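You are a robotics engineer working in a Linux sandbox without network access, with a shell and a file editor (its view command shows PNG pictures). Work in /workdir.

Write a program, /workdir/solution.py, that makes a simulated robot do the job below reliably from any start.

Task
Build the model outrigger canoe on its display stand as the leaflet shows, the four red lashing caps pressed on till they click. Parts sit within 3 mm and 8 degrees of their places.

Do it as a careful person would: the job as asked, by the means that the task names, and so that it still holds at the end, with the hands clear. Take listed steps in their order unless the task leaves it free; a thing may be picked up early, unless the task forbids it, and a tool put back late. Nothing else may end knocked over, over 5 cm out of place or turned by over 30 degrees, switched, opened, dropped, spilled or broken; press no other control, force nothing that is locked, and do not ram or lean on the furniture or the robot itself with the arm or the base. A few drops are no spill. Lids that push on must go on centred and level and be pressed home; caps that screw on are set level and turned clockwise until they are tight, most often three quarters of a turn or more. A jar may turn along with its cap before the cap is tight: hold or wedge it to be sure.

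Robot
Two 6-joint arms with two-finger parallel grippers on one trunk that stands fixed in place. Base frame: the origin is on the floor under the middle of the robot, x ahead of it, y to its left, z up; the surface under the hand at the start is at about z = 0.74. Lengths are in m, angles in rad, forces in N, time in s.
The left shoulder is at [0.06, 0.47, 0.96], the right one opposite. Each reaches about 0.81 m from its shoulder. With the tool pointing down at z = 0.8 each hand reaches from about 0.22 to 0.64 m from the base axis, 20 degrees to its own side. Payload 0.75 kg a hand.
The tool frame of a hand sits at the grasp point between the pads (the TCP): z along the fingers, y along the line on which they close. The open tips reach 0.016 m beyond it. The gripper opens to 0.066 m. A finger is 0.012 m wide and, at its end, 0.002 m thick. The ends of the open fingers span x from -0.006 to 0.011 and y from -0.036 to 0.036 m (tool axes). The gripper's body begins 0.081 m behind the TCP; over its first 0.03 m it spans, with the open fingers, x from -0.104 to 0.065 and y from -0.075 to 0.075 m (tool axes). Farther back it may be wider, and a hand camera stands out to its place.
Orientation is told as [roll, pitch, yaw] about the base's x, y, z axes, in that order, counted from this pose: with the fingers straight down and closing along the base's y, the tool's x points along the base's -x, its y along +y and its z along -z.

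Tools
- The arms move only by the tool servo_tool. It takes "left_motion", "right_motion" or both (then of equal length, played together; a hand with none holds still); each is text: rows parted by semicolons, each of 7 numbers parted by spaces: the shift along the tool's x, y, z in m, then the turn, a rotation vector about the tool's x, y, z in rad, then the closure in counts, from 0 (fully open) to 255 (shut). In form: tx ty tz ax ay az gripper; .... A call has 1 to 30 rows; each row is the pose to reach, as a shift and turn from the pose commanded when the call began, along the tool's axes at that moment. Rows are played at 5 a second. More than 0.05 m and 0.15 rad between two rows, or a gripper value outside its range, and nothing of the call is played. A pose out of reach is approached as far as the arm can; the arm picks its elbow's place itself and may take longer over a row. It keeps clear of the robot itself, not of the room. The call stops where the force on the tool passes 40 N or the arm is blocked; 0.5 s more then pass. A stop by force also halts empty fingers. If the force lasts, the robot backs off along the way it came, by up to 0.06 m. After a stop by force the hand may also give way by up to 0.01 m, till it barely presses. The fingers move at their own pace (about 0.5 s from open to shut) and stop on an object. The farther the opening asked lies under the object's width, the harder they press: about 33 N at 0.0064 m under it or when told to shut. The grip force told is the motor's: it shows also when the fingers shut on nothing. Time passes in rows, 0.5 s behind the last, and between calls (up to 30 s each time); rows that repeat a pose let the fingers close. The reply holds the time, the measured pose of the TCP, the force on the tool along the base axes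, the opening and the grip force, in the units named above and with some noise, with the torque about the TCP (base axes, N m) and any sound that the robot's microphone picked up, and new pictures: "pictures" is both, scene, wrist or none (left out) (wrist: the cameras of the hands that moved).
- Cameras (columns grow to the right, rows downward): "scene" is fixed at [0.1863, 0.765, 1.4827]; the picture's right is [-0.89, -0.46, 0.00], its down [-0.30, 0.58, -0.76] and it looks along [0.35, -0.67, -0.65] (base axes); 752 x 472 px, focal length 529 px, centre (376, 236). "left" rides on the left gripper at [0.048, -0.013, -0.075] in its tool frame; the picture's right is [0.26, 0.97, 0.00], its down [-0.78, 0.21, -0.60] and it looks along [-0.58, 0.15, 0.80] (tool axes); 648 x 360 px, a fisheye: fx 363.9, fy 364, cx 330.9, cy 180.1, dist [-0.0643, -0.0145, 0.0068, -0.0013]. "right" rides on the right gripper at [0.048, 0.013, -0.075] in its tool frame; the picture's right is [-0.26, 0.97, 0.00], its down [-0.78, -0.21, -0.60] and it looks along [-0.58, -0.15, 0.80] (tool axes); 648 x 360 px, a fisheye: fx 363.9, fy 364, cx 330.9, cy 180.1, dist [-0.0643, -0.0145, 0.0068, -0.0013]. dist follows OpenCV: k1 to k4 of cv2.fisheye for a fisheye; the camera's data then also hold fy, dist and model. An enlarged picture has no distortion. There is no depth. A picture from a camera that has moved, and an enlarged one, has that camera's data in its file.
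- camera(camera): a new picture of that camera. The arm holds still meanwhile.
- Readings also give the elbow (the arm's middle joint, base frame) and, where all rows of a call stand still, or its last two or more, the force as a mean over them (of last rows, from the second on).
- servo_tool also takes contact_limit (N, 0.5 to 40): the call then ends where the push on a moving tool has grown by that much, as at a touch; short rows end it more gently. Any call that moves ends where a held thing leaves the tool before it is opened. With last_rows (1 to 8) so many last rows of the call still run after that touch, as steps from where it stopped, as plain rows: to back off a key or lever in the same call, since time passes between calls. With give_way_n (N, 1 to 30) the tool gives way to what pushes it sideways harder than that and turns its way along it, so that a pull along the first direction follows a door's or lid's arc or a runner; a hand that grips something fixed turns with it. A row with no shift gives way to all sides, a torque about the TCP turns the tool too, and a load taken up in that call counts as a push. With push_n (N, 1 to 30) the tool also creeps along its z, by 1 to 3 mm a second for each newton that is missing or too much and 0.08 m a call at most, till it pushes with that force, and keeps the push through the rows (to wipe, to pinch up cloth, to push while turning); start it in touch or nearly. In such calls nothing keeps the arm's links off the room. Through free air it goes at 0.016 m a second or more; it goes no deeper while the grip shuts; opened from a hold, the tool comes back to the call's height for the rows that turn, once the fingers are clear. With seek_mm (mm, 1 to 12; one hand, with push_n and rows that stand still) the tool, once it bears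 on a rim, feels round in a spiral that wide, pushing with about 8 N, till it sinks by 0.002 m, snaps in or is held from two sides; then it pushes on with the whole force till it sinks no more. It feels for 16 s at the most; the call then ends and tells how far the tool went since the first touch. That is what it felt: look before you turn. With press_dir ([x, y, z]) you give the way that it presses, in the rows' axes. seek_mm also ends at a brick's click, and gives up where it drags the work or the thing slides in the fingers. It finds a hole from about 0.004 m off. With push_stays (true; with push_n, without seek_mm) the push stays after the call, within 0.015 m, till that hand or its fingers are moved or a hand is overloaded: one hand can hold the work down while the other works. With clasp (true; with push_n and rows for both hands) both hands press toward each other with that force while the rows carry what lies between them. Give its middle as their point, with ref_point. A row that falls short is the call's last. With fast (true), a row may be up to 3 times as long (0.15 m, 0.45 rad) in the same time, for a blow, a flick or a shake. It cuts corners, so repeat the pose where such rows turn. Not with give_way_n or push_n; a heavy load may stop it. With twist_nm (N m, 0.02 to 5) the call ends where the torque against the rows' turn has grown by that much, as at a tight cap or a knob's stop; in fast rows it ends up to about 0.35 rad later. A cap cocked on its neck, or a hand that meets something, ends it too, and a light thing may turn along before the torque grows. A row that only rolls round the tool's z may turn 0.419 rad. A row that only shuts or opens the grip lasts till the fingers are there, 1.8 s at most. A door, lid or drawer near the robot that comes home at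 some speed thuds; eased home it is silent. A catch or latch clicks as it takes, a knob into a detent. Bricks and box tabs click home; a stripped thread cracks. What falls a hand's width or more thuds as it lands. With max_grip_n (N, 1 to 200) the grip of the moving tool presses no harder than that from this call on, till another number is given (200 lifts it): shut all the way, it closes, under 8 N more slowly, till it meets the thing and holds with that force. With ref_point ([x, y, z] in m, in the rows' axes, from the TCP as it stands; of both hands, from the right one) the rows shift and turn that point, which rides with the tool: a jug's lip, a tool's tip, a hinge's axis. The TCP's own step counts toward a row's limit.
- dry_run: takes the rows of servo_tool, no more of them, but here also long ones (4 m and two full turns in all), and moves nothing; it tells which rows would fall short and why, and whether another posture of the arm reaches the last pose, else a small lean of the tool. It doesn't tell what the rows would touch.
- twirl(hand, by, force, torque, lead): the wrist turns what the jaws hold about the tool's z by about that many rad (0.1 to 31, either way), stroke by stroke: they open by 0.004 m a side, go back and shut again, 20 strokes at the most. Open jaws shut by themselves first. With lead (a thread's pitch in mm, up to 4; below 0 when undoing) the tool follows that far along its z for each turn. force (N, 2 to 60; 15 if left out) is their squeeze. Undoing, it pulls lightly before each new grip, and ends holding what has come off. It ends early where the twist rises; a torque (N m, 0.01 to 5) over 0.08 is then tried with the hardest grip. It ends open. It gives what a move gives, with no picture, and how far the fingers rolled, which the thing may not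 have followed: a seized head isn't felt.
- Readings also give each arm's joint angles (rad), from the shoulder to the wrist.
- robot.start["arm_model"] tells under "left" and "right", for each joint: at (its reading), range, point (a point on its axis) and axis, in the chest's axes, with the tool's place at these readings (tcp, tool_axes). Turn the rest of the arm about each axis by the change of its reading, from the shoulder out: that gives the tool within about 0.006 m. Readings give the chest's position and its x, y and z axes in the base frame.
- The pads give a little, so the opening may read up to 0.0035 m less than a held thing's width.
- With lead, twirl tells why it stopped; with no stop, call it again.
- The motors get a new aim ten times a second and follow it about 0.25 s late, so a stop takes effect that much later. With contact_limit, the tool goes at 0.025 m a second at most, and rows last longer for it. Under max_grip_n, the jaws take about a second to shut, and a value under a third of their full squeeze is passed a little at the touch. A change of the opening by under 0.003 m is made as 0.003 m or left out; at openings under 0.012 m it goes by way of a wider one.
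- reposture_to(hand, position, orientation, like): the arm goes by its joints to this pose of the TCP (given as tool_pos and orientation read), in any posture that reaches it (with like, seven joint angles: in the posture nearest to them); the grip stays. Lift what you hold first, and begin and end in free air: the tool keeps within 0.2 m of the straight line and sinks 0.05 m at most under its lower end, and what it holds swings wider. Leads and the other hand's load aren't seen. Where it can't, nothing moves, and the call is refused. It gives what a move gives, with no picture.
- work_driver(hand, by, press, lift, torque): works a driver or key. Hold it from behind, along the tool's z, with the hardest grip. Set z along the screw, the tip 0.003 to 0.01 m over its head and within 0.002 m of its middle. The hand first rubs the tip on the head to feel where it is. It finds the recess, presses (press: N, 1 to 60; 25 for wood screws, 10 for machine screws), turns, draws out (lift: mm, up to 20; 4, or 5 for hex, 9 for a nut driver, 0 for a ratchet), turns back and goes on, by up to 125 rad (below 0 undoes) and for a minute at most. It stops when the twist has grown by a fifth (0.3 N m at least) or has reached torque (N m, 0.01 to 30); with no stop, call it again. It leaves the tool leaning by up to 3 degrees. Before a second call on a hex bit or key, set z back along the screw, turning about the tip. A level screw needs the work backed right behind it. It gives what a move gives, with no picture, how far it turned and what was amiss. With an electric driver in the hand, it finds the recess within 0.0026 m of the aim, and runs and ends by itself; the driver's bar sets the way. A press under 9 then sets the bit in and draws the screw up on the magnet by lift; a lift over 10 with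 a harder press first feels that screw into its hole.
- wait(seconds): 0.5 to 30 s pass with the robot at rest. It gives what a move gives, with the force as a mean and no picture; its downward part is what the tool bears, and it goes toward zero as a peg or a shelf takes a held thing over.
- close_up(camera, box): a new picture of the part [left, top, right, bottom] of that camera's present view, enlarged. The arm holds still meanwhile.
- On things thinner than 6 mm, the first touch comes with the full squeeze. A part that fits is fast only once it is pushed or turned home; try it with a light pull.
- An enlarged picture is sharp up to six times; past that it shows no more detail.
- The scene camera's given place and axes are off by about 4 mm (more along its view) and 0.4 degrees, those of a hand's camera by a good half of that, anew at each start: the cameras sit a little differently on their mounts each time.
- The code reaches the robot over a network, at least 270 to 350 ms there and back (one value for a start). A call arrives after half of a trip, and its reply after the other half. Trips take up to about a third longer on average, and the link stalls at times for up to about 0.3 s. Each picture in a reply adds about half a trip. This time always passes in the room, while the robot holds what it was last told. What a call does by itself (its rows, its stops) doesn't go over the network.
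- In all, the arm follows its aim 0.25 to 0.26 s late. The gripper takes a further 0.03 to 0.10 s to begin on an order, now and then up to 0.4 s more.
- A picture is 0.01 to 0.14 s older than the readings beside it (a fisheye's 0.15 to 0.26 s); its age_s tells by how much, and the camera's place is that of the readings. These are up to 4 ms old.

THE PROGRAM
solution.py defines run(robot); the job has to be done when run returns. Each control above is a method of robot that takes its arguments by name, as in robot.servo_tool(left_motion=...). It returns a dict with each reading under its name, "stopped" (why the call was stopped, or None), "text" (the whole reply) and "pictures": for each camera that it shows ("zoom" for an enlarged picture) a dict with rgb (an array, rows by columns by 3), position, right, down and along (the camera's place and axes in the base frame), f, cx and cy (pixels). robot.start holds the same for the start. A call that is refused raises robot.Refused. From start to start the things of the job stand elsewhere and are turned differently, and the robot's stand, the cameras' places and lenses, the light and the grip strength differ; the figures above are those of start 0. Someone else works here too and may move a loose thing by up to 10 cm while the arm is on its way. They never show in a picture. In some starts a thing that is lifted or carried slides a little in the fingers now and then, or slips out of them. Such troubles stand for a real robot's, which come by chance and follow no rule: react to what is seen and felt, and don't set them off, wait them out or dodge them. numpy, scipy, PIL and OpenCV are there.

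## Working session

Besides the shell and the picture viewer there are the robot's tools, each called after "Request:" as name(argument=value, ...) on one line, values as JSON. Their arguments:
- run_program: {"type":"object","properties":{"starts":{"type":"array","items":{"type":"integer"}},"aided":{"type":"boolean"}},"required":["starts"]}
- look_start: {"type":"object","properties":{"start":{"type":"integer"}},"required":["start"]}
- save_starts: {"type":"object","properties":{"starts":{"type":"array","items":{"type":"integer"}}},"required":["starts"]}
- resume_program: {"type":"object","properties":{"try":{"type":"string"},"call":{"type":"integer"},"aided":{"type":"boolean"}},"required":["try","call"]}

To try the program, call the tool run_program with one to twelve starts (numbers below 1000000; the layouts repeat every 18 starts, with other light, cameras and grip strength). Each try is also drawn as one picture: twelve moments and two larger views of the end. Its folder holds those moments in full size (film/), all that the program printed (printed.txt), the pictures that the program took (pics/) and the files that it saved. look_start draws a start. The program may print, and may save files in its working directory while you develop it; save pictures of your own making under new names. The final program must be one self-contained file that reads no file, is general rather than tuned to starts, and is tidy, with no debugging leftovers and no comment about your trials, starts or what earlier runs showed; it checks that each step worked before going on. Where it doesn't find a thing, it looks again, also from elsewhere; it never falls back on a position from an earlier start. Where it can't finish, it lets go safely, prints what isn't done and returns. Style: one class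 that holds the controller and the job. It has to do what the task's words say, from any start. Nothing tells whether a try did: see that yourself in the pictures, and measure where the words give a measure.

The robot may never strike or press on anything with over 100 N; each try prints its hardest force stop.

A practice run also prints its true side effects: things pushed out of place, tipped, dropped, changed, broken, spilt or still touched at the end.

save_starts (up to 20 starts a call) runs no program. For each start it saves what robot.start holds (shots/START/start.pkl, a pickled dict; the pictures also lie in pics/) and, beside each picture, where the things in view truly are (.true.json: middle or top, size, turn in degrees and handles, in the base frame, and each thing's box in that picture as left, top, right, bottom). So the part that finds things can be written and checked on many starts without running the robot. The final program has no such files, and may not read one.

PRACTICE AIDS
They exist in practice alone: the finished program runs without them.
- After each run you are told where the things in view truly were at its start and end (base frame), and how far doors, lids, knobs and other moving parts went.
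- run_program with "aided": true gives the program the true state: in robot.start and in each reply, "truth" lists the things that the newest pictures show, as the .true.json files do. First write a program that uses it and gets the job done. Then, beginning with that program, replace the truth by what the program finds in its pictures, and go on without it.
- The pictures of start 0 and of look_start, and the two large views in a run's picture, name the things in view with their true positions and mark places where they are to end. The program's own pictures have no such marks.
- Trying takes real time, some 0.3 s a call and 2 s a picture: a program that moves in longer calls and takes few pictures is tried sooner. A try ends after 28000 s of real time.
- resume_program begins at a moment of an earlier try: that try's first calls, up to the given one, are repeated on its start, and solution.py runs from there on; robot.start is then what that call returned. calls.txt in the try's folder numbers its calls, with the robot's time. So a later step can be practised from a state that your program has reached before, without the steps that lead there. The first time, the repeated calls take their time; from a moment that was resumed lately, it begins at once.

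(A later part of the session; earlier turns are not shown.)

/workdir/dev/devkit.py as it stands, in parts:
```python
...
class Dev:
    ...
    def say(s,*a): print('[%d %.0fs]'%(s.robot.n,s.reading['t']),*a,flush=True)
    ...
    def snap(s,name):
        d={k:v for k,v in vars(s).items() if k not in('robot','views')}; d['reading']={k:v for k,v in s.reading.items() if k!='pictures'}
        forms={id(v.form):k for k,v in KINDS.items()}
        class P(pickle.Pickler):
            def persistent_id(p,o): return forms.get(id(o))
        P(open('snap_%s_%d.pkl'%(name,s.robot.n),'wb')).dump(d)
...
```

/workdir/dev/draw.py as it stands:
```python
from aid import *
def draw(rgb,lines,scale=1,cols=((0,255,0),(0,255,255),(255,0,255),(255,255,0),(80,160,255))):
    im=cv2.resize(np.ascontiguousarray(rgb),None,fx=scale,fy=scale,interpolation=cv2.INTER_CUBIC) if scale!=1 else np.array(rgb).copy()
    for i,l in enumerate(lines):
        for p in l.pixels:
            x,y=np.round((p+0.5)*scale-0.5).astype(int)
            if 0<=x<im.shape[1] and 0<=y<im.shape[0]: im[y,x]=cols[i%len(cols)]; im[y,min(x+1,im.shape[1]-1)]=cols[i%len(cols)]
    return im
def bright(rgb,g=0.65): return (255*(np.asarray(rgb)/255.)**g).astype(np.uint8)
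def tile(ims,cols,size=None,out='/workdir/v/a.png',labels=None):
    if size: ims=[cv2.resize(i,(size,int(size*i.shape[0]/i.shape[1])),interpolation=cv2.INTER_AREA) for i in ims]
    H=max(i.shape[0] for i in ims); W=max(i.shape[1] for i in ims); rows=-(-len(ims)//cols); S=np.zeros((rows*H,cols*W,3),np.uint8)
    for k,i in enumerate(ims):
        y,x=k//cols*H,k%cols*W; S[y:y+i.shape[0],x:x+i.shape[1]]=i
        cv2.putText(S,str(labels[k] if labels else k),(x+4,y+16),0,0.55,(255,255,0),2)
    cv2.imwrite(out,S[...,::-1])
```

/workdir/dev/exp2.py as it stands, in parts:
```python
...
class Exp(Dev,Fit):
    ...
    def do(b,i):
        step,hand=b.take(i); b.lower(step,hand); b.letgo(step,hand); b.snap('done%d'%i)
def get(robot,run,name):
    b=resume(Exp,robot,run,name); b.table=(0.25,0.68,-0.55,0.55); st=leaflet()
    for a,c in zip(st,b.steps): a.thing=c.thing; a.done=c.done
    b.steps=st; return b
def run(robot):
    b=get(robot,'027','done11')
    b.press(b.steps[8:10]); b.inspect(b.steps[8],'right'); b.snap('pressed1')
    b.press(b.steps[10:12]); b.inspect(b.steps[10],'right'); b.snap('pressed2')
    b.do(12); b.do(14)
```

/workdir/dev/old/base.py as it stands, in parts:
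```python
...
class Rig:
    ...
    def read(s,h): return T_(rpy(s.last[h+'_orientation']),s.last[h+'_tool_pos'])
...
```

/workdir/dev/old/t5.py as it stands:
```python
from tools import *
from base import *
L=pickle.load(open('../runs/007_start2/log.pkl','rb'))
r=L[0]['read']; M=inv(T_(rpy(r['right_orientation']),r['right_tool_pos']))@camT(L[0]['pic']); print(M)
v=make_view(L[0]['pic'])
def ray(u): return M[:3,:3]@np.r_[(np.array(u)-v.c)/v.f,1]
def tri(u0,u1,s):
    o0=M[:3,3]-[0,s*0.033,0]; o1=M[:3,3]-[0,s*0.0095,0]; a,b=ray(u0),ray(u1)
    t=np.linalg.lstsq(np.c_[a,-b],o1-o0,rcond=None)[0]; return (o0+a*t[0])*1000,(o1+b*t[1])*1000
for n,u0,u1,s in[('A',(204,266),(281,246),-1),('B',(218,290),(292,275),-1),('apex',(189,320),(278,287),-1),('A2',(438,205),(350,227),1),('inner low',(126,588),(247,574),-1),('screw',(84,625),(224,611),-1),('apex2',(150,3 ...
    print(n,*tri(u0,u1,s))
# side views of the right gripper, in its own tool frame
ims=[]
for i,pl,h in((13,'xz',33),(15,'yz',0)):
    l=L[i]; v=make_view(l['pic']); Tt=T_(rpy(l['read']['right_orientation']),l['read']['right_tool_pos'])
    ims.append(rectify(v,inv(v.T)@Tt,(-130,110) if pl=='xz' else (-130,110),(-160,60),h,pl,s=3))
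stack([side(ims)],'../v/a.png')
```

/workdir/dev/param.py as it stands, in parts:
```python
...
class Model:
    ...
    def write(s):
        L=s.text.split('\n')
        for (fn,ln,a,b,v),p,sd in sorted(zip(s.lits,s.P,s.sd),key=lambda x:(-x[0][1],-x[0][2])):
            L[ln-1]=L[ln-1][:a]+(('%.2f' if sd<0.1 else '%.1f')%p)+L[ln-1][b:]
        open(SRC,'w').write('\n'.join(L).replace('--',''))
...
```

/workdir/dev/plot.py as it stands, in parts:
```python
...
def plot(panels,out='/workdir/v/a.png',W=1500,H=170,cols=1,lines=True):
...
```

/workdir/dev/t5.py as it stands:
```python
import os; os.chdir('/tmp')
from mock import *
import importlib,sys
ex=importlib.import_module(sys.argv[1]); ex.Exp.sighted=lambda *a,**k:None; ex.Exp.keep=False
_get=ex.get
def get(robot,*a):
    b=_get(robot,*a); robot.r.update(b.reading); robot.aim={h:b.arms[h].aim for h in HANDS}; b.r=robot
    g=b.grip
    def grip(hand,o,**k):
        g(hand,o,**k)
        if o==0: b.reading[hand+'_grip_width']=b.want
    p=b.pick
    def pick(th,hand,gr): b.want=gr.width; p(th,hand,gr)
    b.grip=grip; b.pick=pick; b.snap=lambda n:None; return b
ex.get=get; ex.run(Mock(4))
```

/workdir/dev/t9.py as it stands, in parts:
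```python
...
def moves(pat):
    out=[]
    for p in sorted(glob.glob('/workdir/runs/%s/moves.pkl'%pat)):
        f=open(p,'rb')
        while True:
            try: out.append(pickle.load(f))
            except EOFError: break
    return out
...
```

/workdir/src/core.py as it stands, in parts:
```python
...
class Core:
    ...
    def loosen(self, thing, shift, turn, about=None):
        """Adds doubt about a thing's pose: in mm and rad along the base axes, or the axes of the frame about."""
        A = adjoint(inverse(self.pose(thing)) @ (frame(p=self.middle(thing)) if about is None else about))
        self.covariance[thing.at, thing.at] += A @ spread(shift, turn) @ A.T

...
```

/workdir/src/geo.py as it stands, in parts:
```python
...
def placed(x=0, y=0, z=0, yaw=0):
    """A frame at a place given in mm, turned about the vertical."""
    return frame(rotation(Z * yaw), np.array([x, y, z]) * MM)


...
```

```bash
cd /workdir/dev; python - <<'E'
s=open('exp2.py').read()
s=s[:s.index('def run(robot)')]+'''def run(robot):
    b=get(robot,'029','done14')
    t=b.the('tiki'); b.put(t,None,placed(397,253,740)); b.loosen(t,3,0.1)
    for i in (15,16,17,18,19,20):
        try: b.do(i)
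        except Setback as e:
            b.say('SETBACK',e); b.snap('fail%d'%i)
            if any(a.load for a in b.arms.values()): break
'''
open('exp2.py','w').write(s)
E
time python t5.py exp2 2>&1 | grep -v "rel\|down" | tail -30
```

```text
[524 870s] plan 5.30 left [-42.   0.  16.] [ 0. -1.  0.] (array([ 0.364, -0.021,  0.955]), array([-6.,  0.,  8.]))
[531 880s] grip left 0.0115 0.0
[542 905s] grip right 0.0 0.1
[544 910s] plan 3.08 right [-6.  0.  8.] [-0.866  0.    -0.5  ] (array([0.313, 0.011, 0.981]), array([-52.,   0.,  22.]))
[551 927s] grip left 0.0 0.0
[553 934s] plan 0.96 left [-52.   0.  22.] [ 0.  0. -1.] None
[567 951s] hover [ 0.7  4.5 22.4  0.5 -0.2  0.2]
[577 958s] --- 16 stern
[577 958s] plan 2.95 left [26.  0. 62.] [ 0.866  0.    -0.5  ] None
[582 972s] grip left 0.0116 0.0
[598 996s] hover [ 2.3 -0.6 23.2  0.3 -0.4 -0.3]
[608 1005s] --- 17 paddle
[608 1005s] plan 0.81 left [ 0.  0. 88.] [ 0.407  0.    -0.914] None
[612 1014s] grip left 0.004200000000000001 0.0
[622 1030s] hover [-0.1  0.6 21.7  0.1 -0.   0. ]
[633 1038s] --- 18 paddle
[633 1038s] plan 0.33 left [ 0.  0. 50.] [ 0.  0. -1.] None
[638 1053s] grip left 0.0064 0.0
[646 1066s] hover [-0.1  0.3 22.5  0.  -0.   0. ]
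[657 1075s] --- 19 large_sail
[657 1075s] plan 1.48 left [  0.   0. 130.] [ 0.407  0.    -0.914] None
[661 1083s] grip left 0.006 0.0
[670 1093s] hover [-0.4  0.3 23.   0.1  0.1 -0. ]
[681 1102s] --- 20 small_sail
[681 1102s] plan 1.70 left [  0.   0. 140.] [ 0.588  0.    -0.809] None
[685 1109s] grip left 0.006 0.0
[700 1129s] hover [ 1.3  0.5 25.8  0.2 -0.2 -0.1]
[702 1135s]   wiggle 1 [ 5.   2.9 81.2  1.8 -2.3 -0.1] [-1.1, 0.8, -9.3]
[703 1140s]   wiggle 1.8 [ 5.1  2.8 81.2  1.8 -2.3 -0.1] [-1.1, 0.8, -9.3]
[704 1146s]   wiggle 2.6 [ 5.2  2.7 81.2  1.8 -2.3 -0.1] [-1.1, 0.8, -9.3]
real	0m25.477s
user	0m29.124s
sys	0m1.045s
```

Request:
resume_program(try="029_start4", call=524)

```text
start 4: the program ran to its end; ended at 1254 s after 218 calls; force stops 0; side effects: none; picture: runs/030_start4/film.png
truly, at the start (base frame, m): canoe display stand middle [0.518, 0.05, 0.758], turned -90.0 degrees; canoe hull middle [0.317, 0.033, 0.769], turned -87.0 degrees; outrigger float middle [0.383, 0.076, 0.769], turned -91.0 degrees; outrigger boom middle [0.344, -0.452, 0.749], turned 105.0 degrees; outrigger boom middle [0.593, -0.148, 0.749], turned 71.0 degrees; canoe seat middle [0.425, -0.268, 0.751], turned -16.0 degrees; canoe seat middle [0.319, -0.254, 0.751], turned 146.0 degrees; canoe seat middle [0.404, -0.341, 0.751], turned -107.0 degrees; bamboo platform middle [0.531, -0.435, 0.753], turned -66.0 degrees; tiki figure middle [0.43, 0.246, 0.764], turned -78.0 degrees; little drum middle [0.305, 0.273, 0.755], turned 162.0 degrees; carved prow middle [0.515, 0.229, 0.746], turned 158.0 degrees; tall stern post middle [0.46, 0.462, 0.791], turned -90.0 degrees; paddle middle [0.385, 0.45, 0.799], turned -90.0 degrees; paddle middle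 [0.385, 0.37, 0.799], turned -90.0 degrees; large beige sail middle [0.56, 0.443, 0.873], turned -90.0 degrees
truly, at the end (base frame, m): canoe display stand middle [0.371, 0.038, 0.758], turned -89.0 degrees; canoe hull middle [0.424, 0.04, 0.791], turned -89.0 degrees; outrigger float middle [0.309, 0.037, 0.791], turned -89.0 degrees; outrigger boom middle [0.369, -0.046, 0.811], turned 91.0 degrees; outrigger boom middle [0.365, 0.124, 0.811], turned -88.0 degrees; canoe seat middle [0.425, -0.006, 0.799], turned -89.0 degrees; canoe seat middle [0.424, 0.04, 0.799], turned 91.0 degrees; canoe seat middle [0.423, 0.086, 0.799], turned -89.0 degrees; bamboo platform middle [0.367, 0.039, 0.821], turned 91.0 degrees; tiki figure middle [0.397, 0.253, 0.751], turned -100.0 degrees; little drum middle [0.367, 0.004, 0.836], turned 166.0 degrees; carved prow middle [0.42, 0.246, 0.809], turned -89.0 degrees; tall stern post middle [0.429, -0.153, 0.833], turned -89.0 degrees; paddle middle [0.355, -0.132, 0.754], turned -171.0 degrees; paddle middle [0.362, 0.166, 0.809], turned -84.0 degrees; large beige sail middle [0.475, 0.028, 0.778], turned -176.0 degrees
1141s] --- 19 large_sail
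[672 1141s] plan 1.48 left [  0.   0. 130.] [ 0.407  0.    -0.914] None
[681 1156s] grip left 0.0076 23.3
[685 1164s]    left [0.632 0.809] rel [-4.  -0.  38.9 -0.1  0.6 -0.5]
[686 1164s]    right [0.252 0.775] rel [-4.8 -0.2 39.5 -0.1  0.7 -0.4]
[690 1169s]    left [0.652 0.808] rel [ 0.7  0.8 24.8  0.1 -0.  -0. ]
[691 1169s]    right [0.3   0.792] rel [ 0.4  0.9 26.5  0.1 -0.  -0.1]
[695 1175s] hover [-0.6  2.7 23.4  0.4  0.   0.2]
[696 1176s]   down 16.0 [ 0.6 -0.  17.2  0.1 -0.1 -0.1] [4.1, -1.0, 8.8]
[697 1177s]   down 12.0 [ 2.3  0.8 16.1  0.3 -0.5 -0. ] [2.4, -1.2, 11.8]
[698 1180s]   wiggle 1 [ 1.1  0.2 17.2  0.  -0.1 -0.2] [16.5, -8.3, 1.0]
[699 1183s]   wiggle 1.8 [ 1.   0.8 17.2  0.1 -0.1  0.1] [16.1, -7.4, 1.0]
[700 1186s]   wiggle 2.6 [ 1.5  2.5 16.9  0.4 -0.2  0.1] [15.9, -7.1, 2.9]
[701 1186s]    left [0.553 0.809] rel [ 1.5  2.4 16.8  0.5 -0.3  0.1]
[702 1186s]    right [0.091 0.746] rel [ 1.6  2.5 16.8  0.5 -0.3  0.1]
   !! 704 servo_tool {'heard': 'thud'}
[705 1191s]    left [0.297 0.826] rel [ 2.7  7.5 16.5  2.1 -0.7  0. ]
[706 1191s]    right [0.    0.805] rel [ 2.7  7.5 16.5  2.1 -0.7  0. ]
[706 1191s] --- 20 small_sail
[706 1191s] plan 1.68 left [  0.   0. 140.] [ 0.588  0.    -0.809] None
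[713 1203s] grip left 0.0059 23.4
[717 1215s]    left [0.67  0.854] rel [-1.   1.2 39.9  0.3 -1.  -0.1]
[718 1215s]    right [0.507 0.768] rel [ 0.8  1.3 37.   0.5 -1.8 -0.2]
[723 1223s]    left [0.615 0.837] rel [-0.7  0.2 19.4 -0.1 -0.1  0.2]
[724 1223s]    right [0.557 0.772] rel [-0.9  0.2 20.3 -0.1  0.1  0.1]
[728 1230s] hover [-0.5 -0.2 22.1 -0.   0.1 -0.1]
[729 1231s]   down 16.0 [ 0.8  0.5 19.5  0.1 -0.2 -0.2] [23.3, -26.4, 4.6]
[730 1234s]   wiggle 1 [ 0.7  1.8 19.7  0.3 -0.3 -0.1] [23.2, -26.9, 4.0]
[731 1238s]   wiggle 1.8 [-1.3  0.  15.6 -0.2  0.3  0.2] [24.6, -27.0, 2.4]
[732 1240s]   down 11.6 [-1.6  0.3 12.4 -0.1  0.3  0.1] [11.0, -12.0, -1.7]
[733 1242s]   down 7.6 [-1.2  0.6  7.5  0.   0.3  0.1] [26.1, -29.1, 3.1]
[734 1244s]   down 3.6 [ 0.2 -0.1  6.5  0.  -0.1 -0.2] [24.5, -29.5, 3.5]
[735 1247s]   wiggle 1 [-0.4  0.2  4.6 -0.  -0.   0.1] [25.7, -28.2, 2.9]
[736 1248s]   down 0.6 [ 1.9 -0.5  0.4 -0.1 -0.5  0.1] [9.2, -9.9, 10.2]
[737 1248s]    left [0.597 0.766] rel [ 3.5 -1.1  2.6 -0.2 -0.8  0.1]
[738 1248s]    right [0.228 0.184] rel [ 3.5 -1.2  2.6 -0.2 -0.7  0.1]
[741 1252s]    left [0.644 0.832] rel [ 2.6 -0.9  3.   0.5 -0.3  0.2]
[742 1252s]    right [0.711 0.718] rel [-3.  -1.4  4.6  0.3  2.8  0.2]
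```

```bash
cd /workdir; head -130 runs/030_start4/printed.txt | cut -c1-150
```

```text
[524 870s] --- 15 prow
[524 870s] plan 5.30 left [-42.   0.  16.] [ 0. -1.  0.] (array([ 0.364, -0.021,  0.955]), array([-6.,  0.,  8.]))
[531 883s] grip left 0.0118 23.2
[541 908s] grip right 0.0113 23.0
[543 913s] plan 3.04 right [-6.  0.  8.] [-0.866  0.    -0.5  ] (array([0.337, 0.024, 0.951]), array([-52.,   0.,  22.]))
[552 931s] grip left 0.0111 23.6
[554 937s] plan 0.96 left [-52.   0.  22.] [ 0.  0. -1.] None
[557 945s]    left [0.714 0.793] rel [-0.5  0.1 35.5 -2.5 -0.9  0. ]
[558 945s]    right [0.727 0.821] rel [-0.7 -0.2 34.  -2.5  0.9 -0.3]
[561 950s]    left [0.708 0.842] rel [ 0.2 -0.1 18.3 -0.1 -0.  -0. ]
[562 950s]    right [0.691 0.812] rel [-0.1 -0.2 18.2 -0.1  0.1 -0. ]
[562 950s] hover [-0.1 -0.2 18.2 -0.1  0.1 -0. ]
[563 953s]   down 11.2 [-0.   1.3 13.4  0.3 -0.2  0.5] [2.2, 0.1, 8.7]
[564 954s]   down 7.2 [-0.3  1.4  9.9  0.4 -0.1  0.5] [3.5, 0.8, 10.2]
[565 957s]   wiggle 1 [-0.4  2.1  9.6  0.3 -0.   0.3] [14.0, -6.4, -0.5]
[566 960s]   wiggle 1.8 [-0.3  2.1  9.4  0.1  0.  -0. ] [13.1, -5.9, 0.0]
[567 963s]   wiggle 2.6 [-0.2  0.1  7.6 -0.1  0.1 -0. ] [15.4, -7.0, 0.8]
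[568 964s]   down 3.6 [-0.4 -1.1  4.4  0.3 -0.2  0.1] [-1.5, 0.0, 3.9]
[569 965s]   down -0.4 [-0.3  0.7  1.   0.2  0.1 -0.1] [-12.4, 6.6, 2.1]
[570 965s]    left [0.704 0.848] rel [-0.3 -0.1  0.6  0.2  0.1  0.2]
[571 965s]    right [0.695 0.757] rel [ 0.   0.2  1.5  0.5 -0.3  0.2]
[574 970s]    left [0.709 0.835] rel [-1.4  0.5  1.1  0.4 -0.6 -0.4]
[575 970s]    right [0.724 0.743] rel [-1.1  0.6  0.4  1.1 -3.5 -0.6]
[575 970s] --- 16 stern
[575 970s] plan 2.94 left [26.  0. 62.] [ 0.866  0.    -0.5  ] None
[582 990s] grip left 0.0111 22.8
[587 1009s]    left [0.774 0.85 ] rel [-2.  -0.1 30.7 -0.2  0.5  0. ]
[588 1009s]    right [0.68  0.779] rel [-1.6 -0.3 30.2  0.4  0.5  0.1]
[593 1015s]    left [0.779 0.855] rel [ 0.5 -1.1 18.3 -0.4 -0.1  0. ]
[594 1015s]    right [0.735 0.758] rel [ 0.7 -1.2 17.7 -0.3 -0.1  0.1]
[598 1021s] hover [-0.5 -0.5 15.1 -0.3  0.1 -0. ]
[599 1022s]   down 11.2 [ 0.6 -0.1 11.7  0.  -0.2 -0.3] [4.6, -4.8, 5.2]
[600 1023s]   down 7.2 [ 0.1 -0.7  5.4 -0.1  0.  -0.3] [4.8, -4.9, 5.5]
[601 1024s]   down 3.2 [-0.1 -1.3  1.2 -0.2 -0.1 -0.1] [5.5, -5.3, 4.8]
[602 1025s]   down -0.8 [-0.  -0.1 -1.2 -0.1 -0.   0.2] [-18.2, 21.8, 6.0]
[603 1025s]    left [0.783 0.861] rel [ 0.4  0.2  0.1 -0.1 -0.1  0.2]
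[604 1025s]    right [0.817 0.745] rel [ 0.7  0.1 -0.3 -0.1 -0.1  0.2]
[607 1031s]    left [0.747 0.855] rel [ 1.1  0.7 -0.5  1.9  0.8  1.8]
[608 1031s]    right [0.8   0.778] rel [ 1.2  0.5 -0.6  1.   1.6  0.9]
[608 1031s] --- 17 paddle
[608 1031s] plan 0.81 left [ 0.  0. 88.] [ 0.407  0.    -0.914] None
[614 1043s] grip left 0.0035 23.1
[619 1060s]    left [0.699 0.809] rel [-0.7 -1.  34.  -0.4  0.2  0.5]
[620 1060s]    right [0.633 0.604] rel [-0.3 -1.4 32.9 -0.5 -0.   0.7]
[625 1066s]    left [0.694 0.837] rel [ 1.7  0.2 26.1  0.1 -0.2 -0.1]
[626 1066s]    right [0.677 0.681] rel [ 1.8 -0.3 25.3  0.1 -0.2 -0. ]
[630 1072s] hover [ 0.5 -0.4 22.5 -0.1 -0.   0. ]
[631 1073s]   down 14.3 [ 3.5 -0.8 18.7 -0.2 -0.8  0.3] [7.0, -10.7, 13.0]
[632 1076s]   wiggle 1 [ 0.5  0.1 18.9  0.1 -0.2  0.1] [18.1, -25.7, -0.7]
[633 1079s]   wiggle 1.8 [ 1.6  0.8 18.8  0.  -0.4  0.1] [16.6, -22.3, -1.5]
[634 1082s]   wiggle 2.6 [-0.5 -0.3 18.5 -0.1 -0.3  0.1] [17.9, -25.1, -0.3]
[635 1082s]    left [0.493 0.818] rel [-0.4  0.3 18.7 -0.1 -0.3 -0.1]
[636 1082s]    right [0.522 0.663] rel [-0.4 -0.5 18.4 -0.2 -0.3  0. ]
[639 1087s]    left [0.293 0.784] rel [-0.9  1.  18.7  1.1 -0.1 -0.5]
[640 1087s]    right [0.316 0.619] rel [-0.9  1.1 19.3  1.1 -0.1 -0.5]
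[640 1087s] --- 18 paddle
[640 1087s] plan 0.33 left [ 0.  0. 50.] [ 0.  0. -1.] None
[647 1105s] grip left 0.0059 22.5
[652 1120s]    left [0.686 0.837] rel [ 2.6  3.3 36.   1.2 -0.8  0.1]
[653 1120s]    right [0.723 0.018] rel [ 2.7  3.3 35.7  1.1 -0.6  0.6]
[656 1124s]    left [0.653 0.812] rel [ 0.5  0.3 22.4  0.1 -0.1 -0. ]
[657 1124s]    right [0.499 0.016] rel [ 0.4  0.3 22.4  0.1 -0.   0. ]
[660 1128s] hover [-0.2 -0.2 21.  -0.  -0.  -0.1]
[661 1129s]   down 14.3 [ 0.2  0.5 18.3  0.1 -0.   0. ] [0.4, -1.4, 13.4]
[662 1132s]   wiggle 1 [-0.1  0.3 14.8 -0.  -0.   0.1] [12.2, -10.6, -6.4]
[663 1133s]   down 10.8 [-0.6 -0.1 10.5  0.  -0.  -0.3] [2.9, -2.8, 6.1]
[664 1134s]   down 6.8 [ 0.   0.9  6.6  0.1 -0.   0.2] [-7.3, 8.7, 4.3]
[665 1135s]   down 2.8 [ 0.5 -0.   3.   0.  -0.2 -0.1] [3.2, -2.1, 6.0]
[666 1136s]   down -1.2 [ 0.3  0.8  0.6  0.1 -0.1 -0.1] [-1.0, 3.6, 8.6]
[667 1136s]    left [0.547 0.801] rel [ 0.3  0.6  0.5  0.2 -0.1  0.5]
[668 1136s]    right [0.134 0.015] rel [ 0.3  0.6  0.5  0.2 -0.1  0.5]
[671 1141s]    left [0.748 0.831] rel [-1.4 -0.9  1.9 -0.2  0.8  3.4]
[672 1141s]    right [0.335 0.017] rel [-0.2 -0.6  1.4 -0.1  0.2  3.3]
[672 1141s] --- 19 large_sail
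[672 1141s] plan 1.48 left [  0.   0. 130.] [ 0.407  0.    -0.914] None
[681 1156s] grip left 0.0076 23.3
[685 1164s]    left [0.632 0.809] rel [-4.  -0.  38.9 -0.1  0.6 -0.5]
[686 1164s]    right [0.252 0.775] rel [-4.8 -0.2 39.5 -0.1  0.7 -0.4]
[690 1169s]    left [0.652 0.808] rel [ 0.7  0.8 24.8  0.1 -0.  -0. ]
[691 1169s]    right [0.3   0.792] rel [ 0.4  0.9 26.5  0.1 -0.  -0.1]
[695 1175s] hover [-0.6  2.7 23.4  0.4  0.   0.2]
[696 1176s]   down 16.0 [ 0.6 -0.  17.2  0.1 -0.1 -0.1] [4.1, -1.0, 8.8]
[697 1177s]   down 12.0 [ 2.3  0.8 16.1  0.3 -0.5 -0. ] [2.4, -1.2, 11.8]
[698 1180s]   wiggle 1 [ 1.1  0.2 17.2  0.  -0.1 -0.2] [16.5, -8.3, 1.0]
[699 1183s]   wiggle 1.8 [ 1.   0.8 17.2  0.1 -0.1  0.1] [16.1, -7.4, 1.0]
[700 1186s]   wiggle 2.6 [ 1.5  2.5 16.9  0.4 -0.2  0.1] [15.9, -7.1, 2.9]
[701 1186s]    left [0.553 0.809] rel [ 1.5  2.4 16.8  0.5 -0.3  0.1]
[702 1186s]    right [0.091 0.746] rel [ 1.6  2.5 16.8  0.5 -0.3  0.1]
   !! 704 servo_tool {'heard': 'thud'}
[705 1191s]    left [0.297 0.826] rel [ 2.7  7.5 16.5  2.1 -0.7  0. ]
[706 1191s]    right [0.    0.805] rel [ 2.7  7.5 16.5  2.1 -0.7  0. ]
[706 1191s] --- 20 small_sail
[706 1191s] plan 1.68 left [  0.   0. 140.] [ 0.588  0.    -0.809] None
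[713 1203s] grip left 0.0059 23.4
[717 1215s]    left [0.67  0.854] rel [-1.   1.2 39.9  0.3 -1.  -0.1]
[718 1215s]    right [0.507 0.768] rel [ 0.8  1.3 37.   0.5 -1.8 -0.2]
[723 1223s]    left [0.615 0.837] rel [-0.7  0.2 19.4 -0.1 -0.1  0.2]
[724 1223s]    right [0.557 0.772] rel [-0.9  0.2 20.3 -0.1  0.1  0.1]
[728 1230s] hover [-0.5 -0.2 22.1 -0.   0.1 -0.1]
[729 1231s]   down 16.0 [ 0.8  0.5 19.5  0.1 -0.2 -0.2] [23.3, -26.4, 4.6]
[730 1234s]   wiggle 1 [ 0.7  1.8 19.7  0.3 -0.3 -0.1] [23.2, -26.9, 4.0]
[731 1238s]   wiggle 1.8 [-1.3  0.  15.6 -0.2  0.3  0.2] [24.6, -27.0, 2.4]
[732 1240s]   down 11.6 [-1.6  0.3 12.4 -0.1  0.3  0.1] [11.0, -12.0, -1.7]
[733 1242s]   down 7.6 [-1.2  0.6  7.5  0.   0.3  0.1] [26.1, -29.1, 3.1]
[734 1244s]   down 3.6 [ 0.2 -0.1  6.5  0.  -0.1 -0.2] [24.5, -29.5, 3.5]
[735 1247s]   wiggle 1 [-0.4  0.2  4.6 -0.  -0.   0.1] [25.7, -28.2, 2.9]
[736 1248s]   down 0.6 [ 1.9 -0.5  0.4 -0.1 -0.5  0.1] [9.2, -9.9, 10.2]
[737 1248s]    left [0.597 0.766] rel [ 3.5 -1.1  2.6 -0.2 -0.8  0.1]
[738 1248s]    right [0.228 0.184] rel [ 3.5 -1.2  2.6 -0.2 -0.7  0.1]
[741 1252s]    left [0.644 0.832] rel [ 2.6 -0.9  3.   0.5 -0.3  0.2]
[742 1252s]    right [0.711 0.718] rel [-3.  -1.4  4.6  0.3  2.8  0.2]
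```

View /workdir/runs/030_start4/film.png

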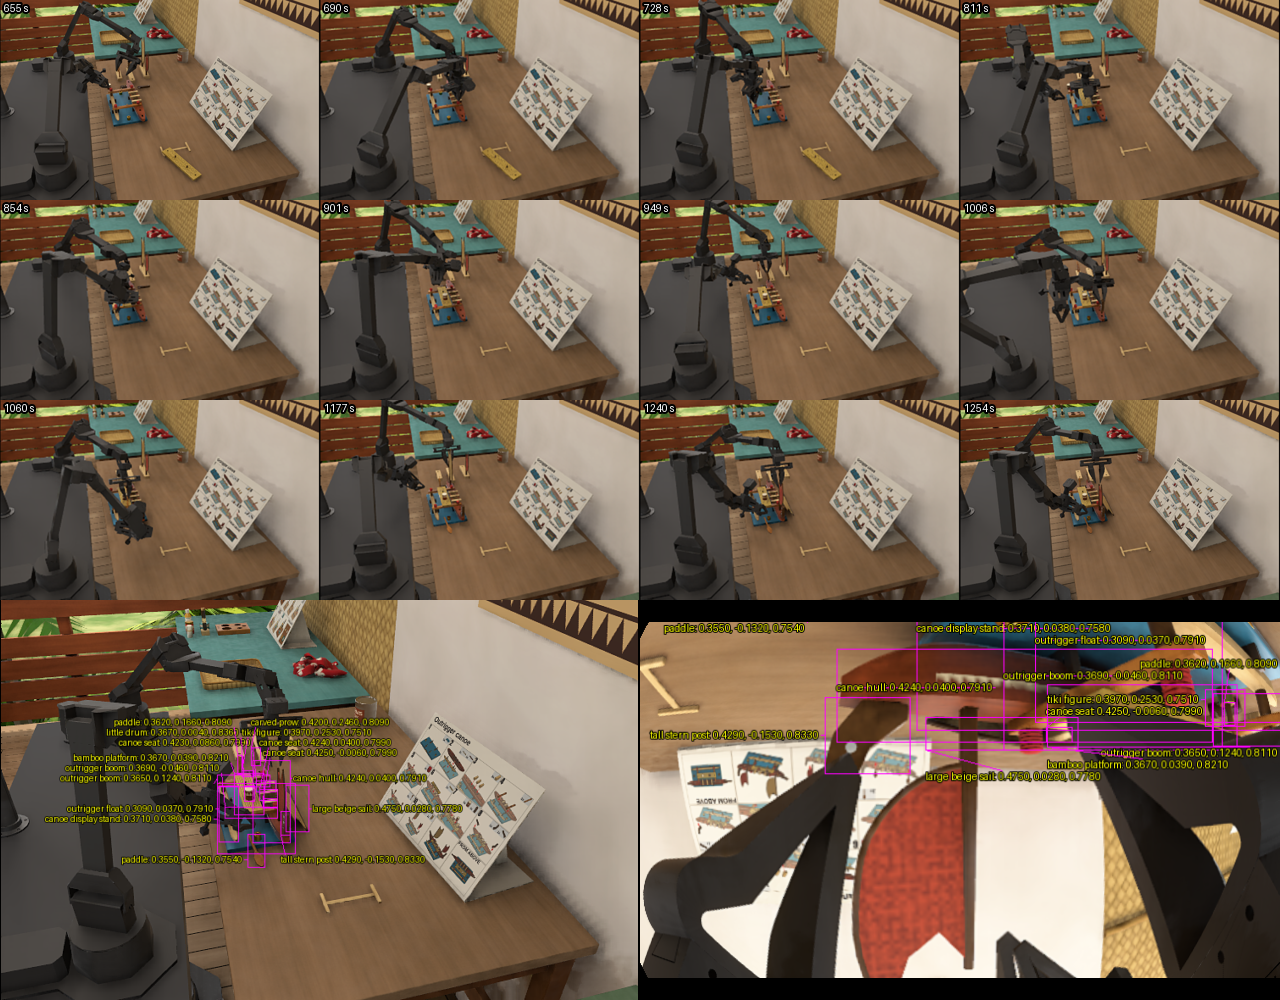

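```bash
cd /workdir/dev; python devkit.py 030 "[625,626,635,636,690,691,701,702,723,724,737,741]" 4 480
```

```text
(no output)
```

View /workdir/v/a.png

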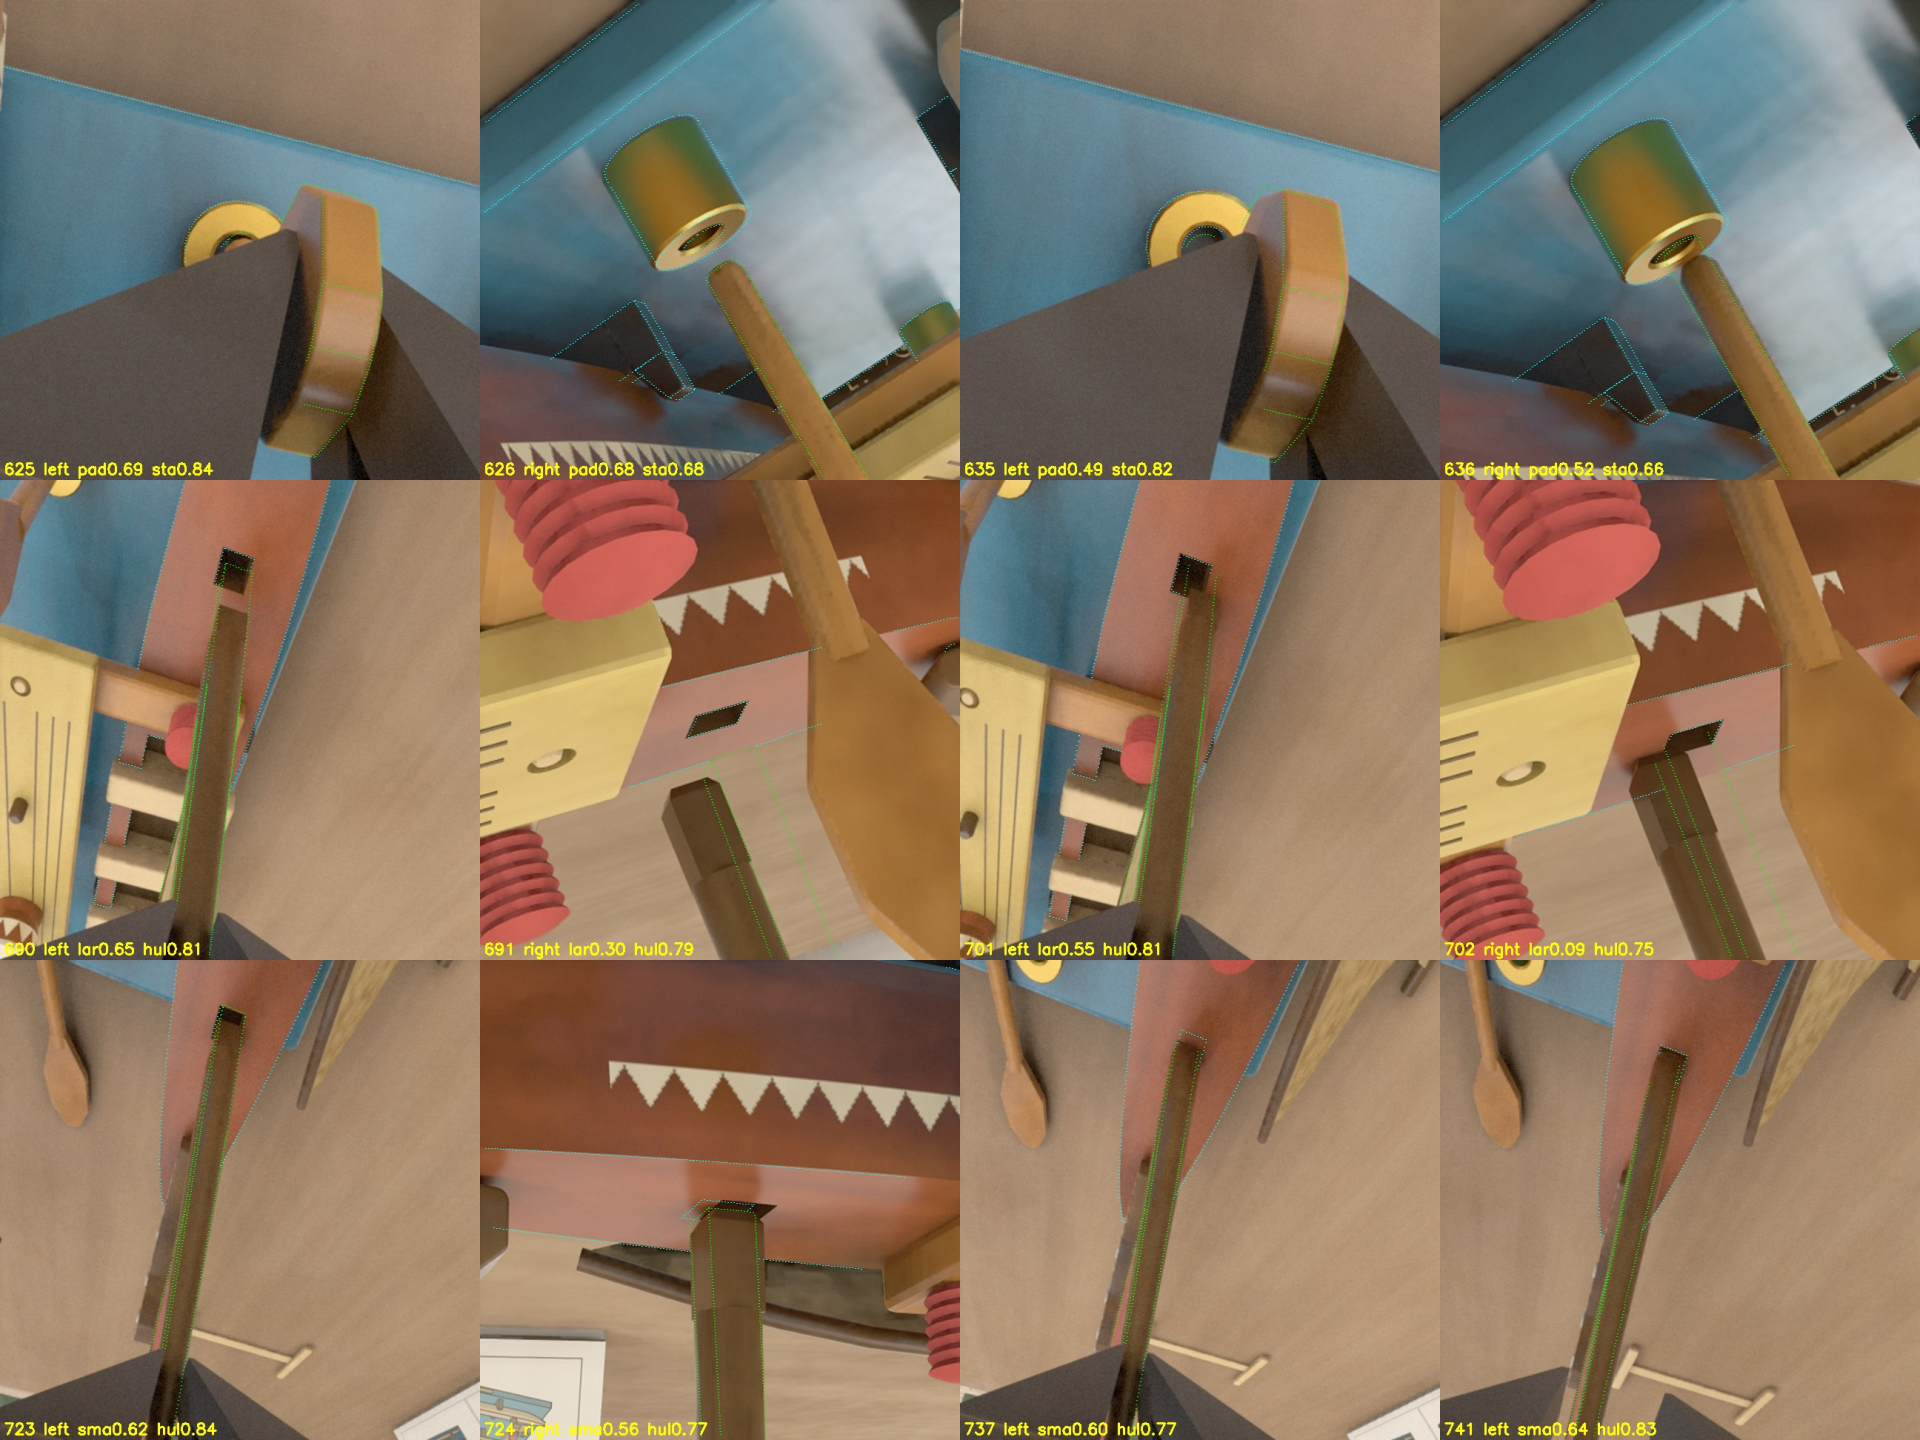

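```bash
cd /workdir/dev; cat t9.py plot.py; ls ../runs/*/moves.pkl
```

```text
from aid import *
import glob
def moves(pat):
    out=[]
    for p in sorted(glob.glob('/workdir/runs/%s/moves.pkl'%pat)):
        f=open(p,'rb')
        while True:
            try: out.append(pickle.load(f))
            except EOFError: break
    return out
if __name__=='__main__':
    M=moves('027*'); E=[];Tq=[]
    for m in M:
        h=m['hand']; T=tool_at(h,m['q']); J=jacobian(h,m['q']); w=np.r_[T[:3,:3].T@m['F'],T[:3,:3].T@m['T']]; Tq.append(J.T@w); E.append(m['q']-m['aims'][-1])
    E=np.array(E);Tq=np.array(Tq)
    for j in range(6):
        A=np.c_[E[:,j],np.ones(len(E))]; c=np.linalg.lstsq(A,Tq[:,j],rcond=None)[0]; print(j,'K %.1f bias %.2f res %.3f sd %.3f'%(*c,np.std(A@c-Tq[:,j]),Tq[:,j].std()),'e range',np.percentile(E[:,j]*1e3,[5,50,95]))
    from plot import plot
    im=np.full((600,1800,3),255,np.uint8)
    for j in range(6):
        x=E[:,j]; y=Tq[:,j]; px=((x-x.min())/np.ptp(x)*560+20+600*(j%3)).astype(int); py=(280-(y-y.min())/np.ptp(y)*260+300*(j//3)).astype(int)
        for a,b,m in zip(px,py,M): cv2.circle(im,(a,b),3,(0,0,255) if m['hand']=='right' else (255,0,0),-1)
        cv2.putText(im,'J%d e %.0f..%.0f tau %.2f..%.2f'%(j+1,x.min()*1e3,x.max()*1e3,y.min(),y.max()),(20+600*(j%3),20+300*(j//3)),0,0.6,(0,0,0))
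    cv2.imwrite('/workdir/v/a.png',im)
import numpy as np,cv2
COL=[(200,0,0),(0,140,0),(0,0,220),(220,140,0),(0,0,0),(160,0,160),(0,150,150)]
def plot(panels,out='/workdir/v/a.png',W=1500,H=170,cols=1,lines=True):
    ims=[]
    for title,series in panels:
        S=[(np.arange(len(s)),np.asarray(s,float)) if not isinstance(s,tuple) else tuple(map(np.asarray,s)) for s in series]
        x0,x1=min(s[0].min() for s in S),max(s[0].max() for s in S); y0,y1=min(s[1].min() for s in S),max(s[1].max() for s in S)
        im=np.full((H,W,3),255,np.uint8); X=lambda x:int(40+(x-x0)/(x1-x0+1e-9)*(W-50)); Y=lambda y:int(H-14-(y-y0)/(y1-y0+1e-9)*(H-24))
        def ticks(a,b,n):
            st=10**np.floor(np.log10((b-a)/n+1e-12)); st*=min(k for k in(1,2,5,10) if st*k>=(b-a)/n); return np.arange(np.ceil(a/st)*st,b,st)
        for y in ticks(y0,y1,6): cv2.line(im,(40,Y(y)),(W,Y(y)),(215,)*3); cv2.putText(im,'%g'%round(y,6),(0,Y(y)+4),0,0.35,(0,0,0))
        for x in ticks(x0,x1,W//70): cv2.line(im,(X(x),0),(X(x),H-12),(225,)*3); cv2.putText(im,'%g'%round(x,6),(X(x)-8,H-2),0,0.35,(0,0,0))
        for (x,y),c in zip(S,COL*9):
            p=np.array([(X(a),Y(b)) for a,b in zip(x,y)])
            if lines: cv2.polylines(im,[p],False,c,1,cv2.LINE_AA)
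            for a in p: cv2.circle(im,tuple(map(int,a)),2,c,-1)
        cv2.putText(im,str(title),(45,12),0,0.45,(0,0,0)); ims.append(im)
    ims+=[ims[0]*0+255]*(-len(ims)%cols)
    cv2.imwrite(out,np.vstack([np.hstack(ims[i:i+cols]) for i in range(0,len(ims),cols)])[...,::-1])
../runs/027_start4/moves.pkl
../runs/028_start4/moves.pkl
../runs/029_start4/moves.pkl
../runs/030_start4/moves.pkl
```

```bash
cd /workdir/dev; cat > t10.py <<'E'
from t9 import *
from plot import plot
M=moves('030*')+moves('029*')[12:]+moves('027*')
print(len(M))
R=[]
for m in M:
    a=m['aims']; prev=a[-2] if len(a)>1 else m['a0']
    R.append(dict(n=m['n'],h=m['hand'],q=m['q'],e=m['q']-a[-1],d=a[-1]-prev,D=a[-1]-m['a0'],dq=m['q']-m['q0'],e0=m['q0']-m['a0'],c=m['count']))
pickle.dump(R,open('/tmp/R.pkl','wb'))
P=[]
for j in range(6):
    g=lambda r:[1,UPPER_ARM[0]*np.cos(r['q'][1])+0.3*np.sin(r['q'][1])+0.3*np.sin(r['q'][1]+r['q'][2]),0.3*np.sin(r['q'][1]+r['q'][2])+0.1*np.sin(r['q'][1]+r['q'][2]+r['q'][4]),1,1,1][j]
    def ser(f,x): 
        S=[r for r in R if f(r)]; return (np.array([x(r) for r in S]),np.array([r['e'][j]*1e3 for r in S]))
    P.append(('J%d e vs dq (mrad, clipped) red left, green right'%(j+1),[ser(lambda r:r['h']==h,lambda r:np.clip(r['dq'][j]*1e3,-40,40)+np.random.randn()*0.3*(abs(r['dq'][j])>0.04)) for h in HANDS]))
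plot(P,W=900,H=330,cols=2,lines=False)
E
python t10.py
```

```text
279
```

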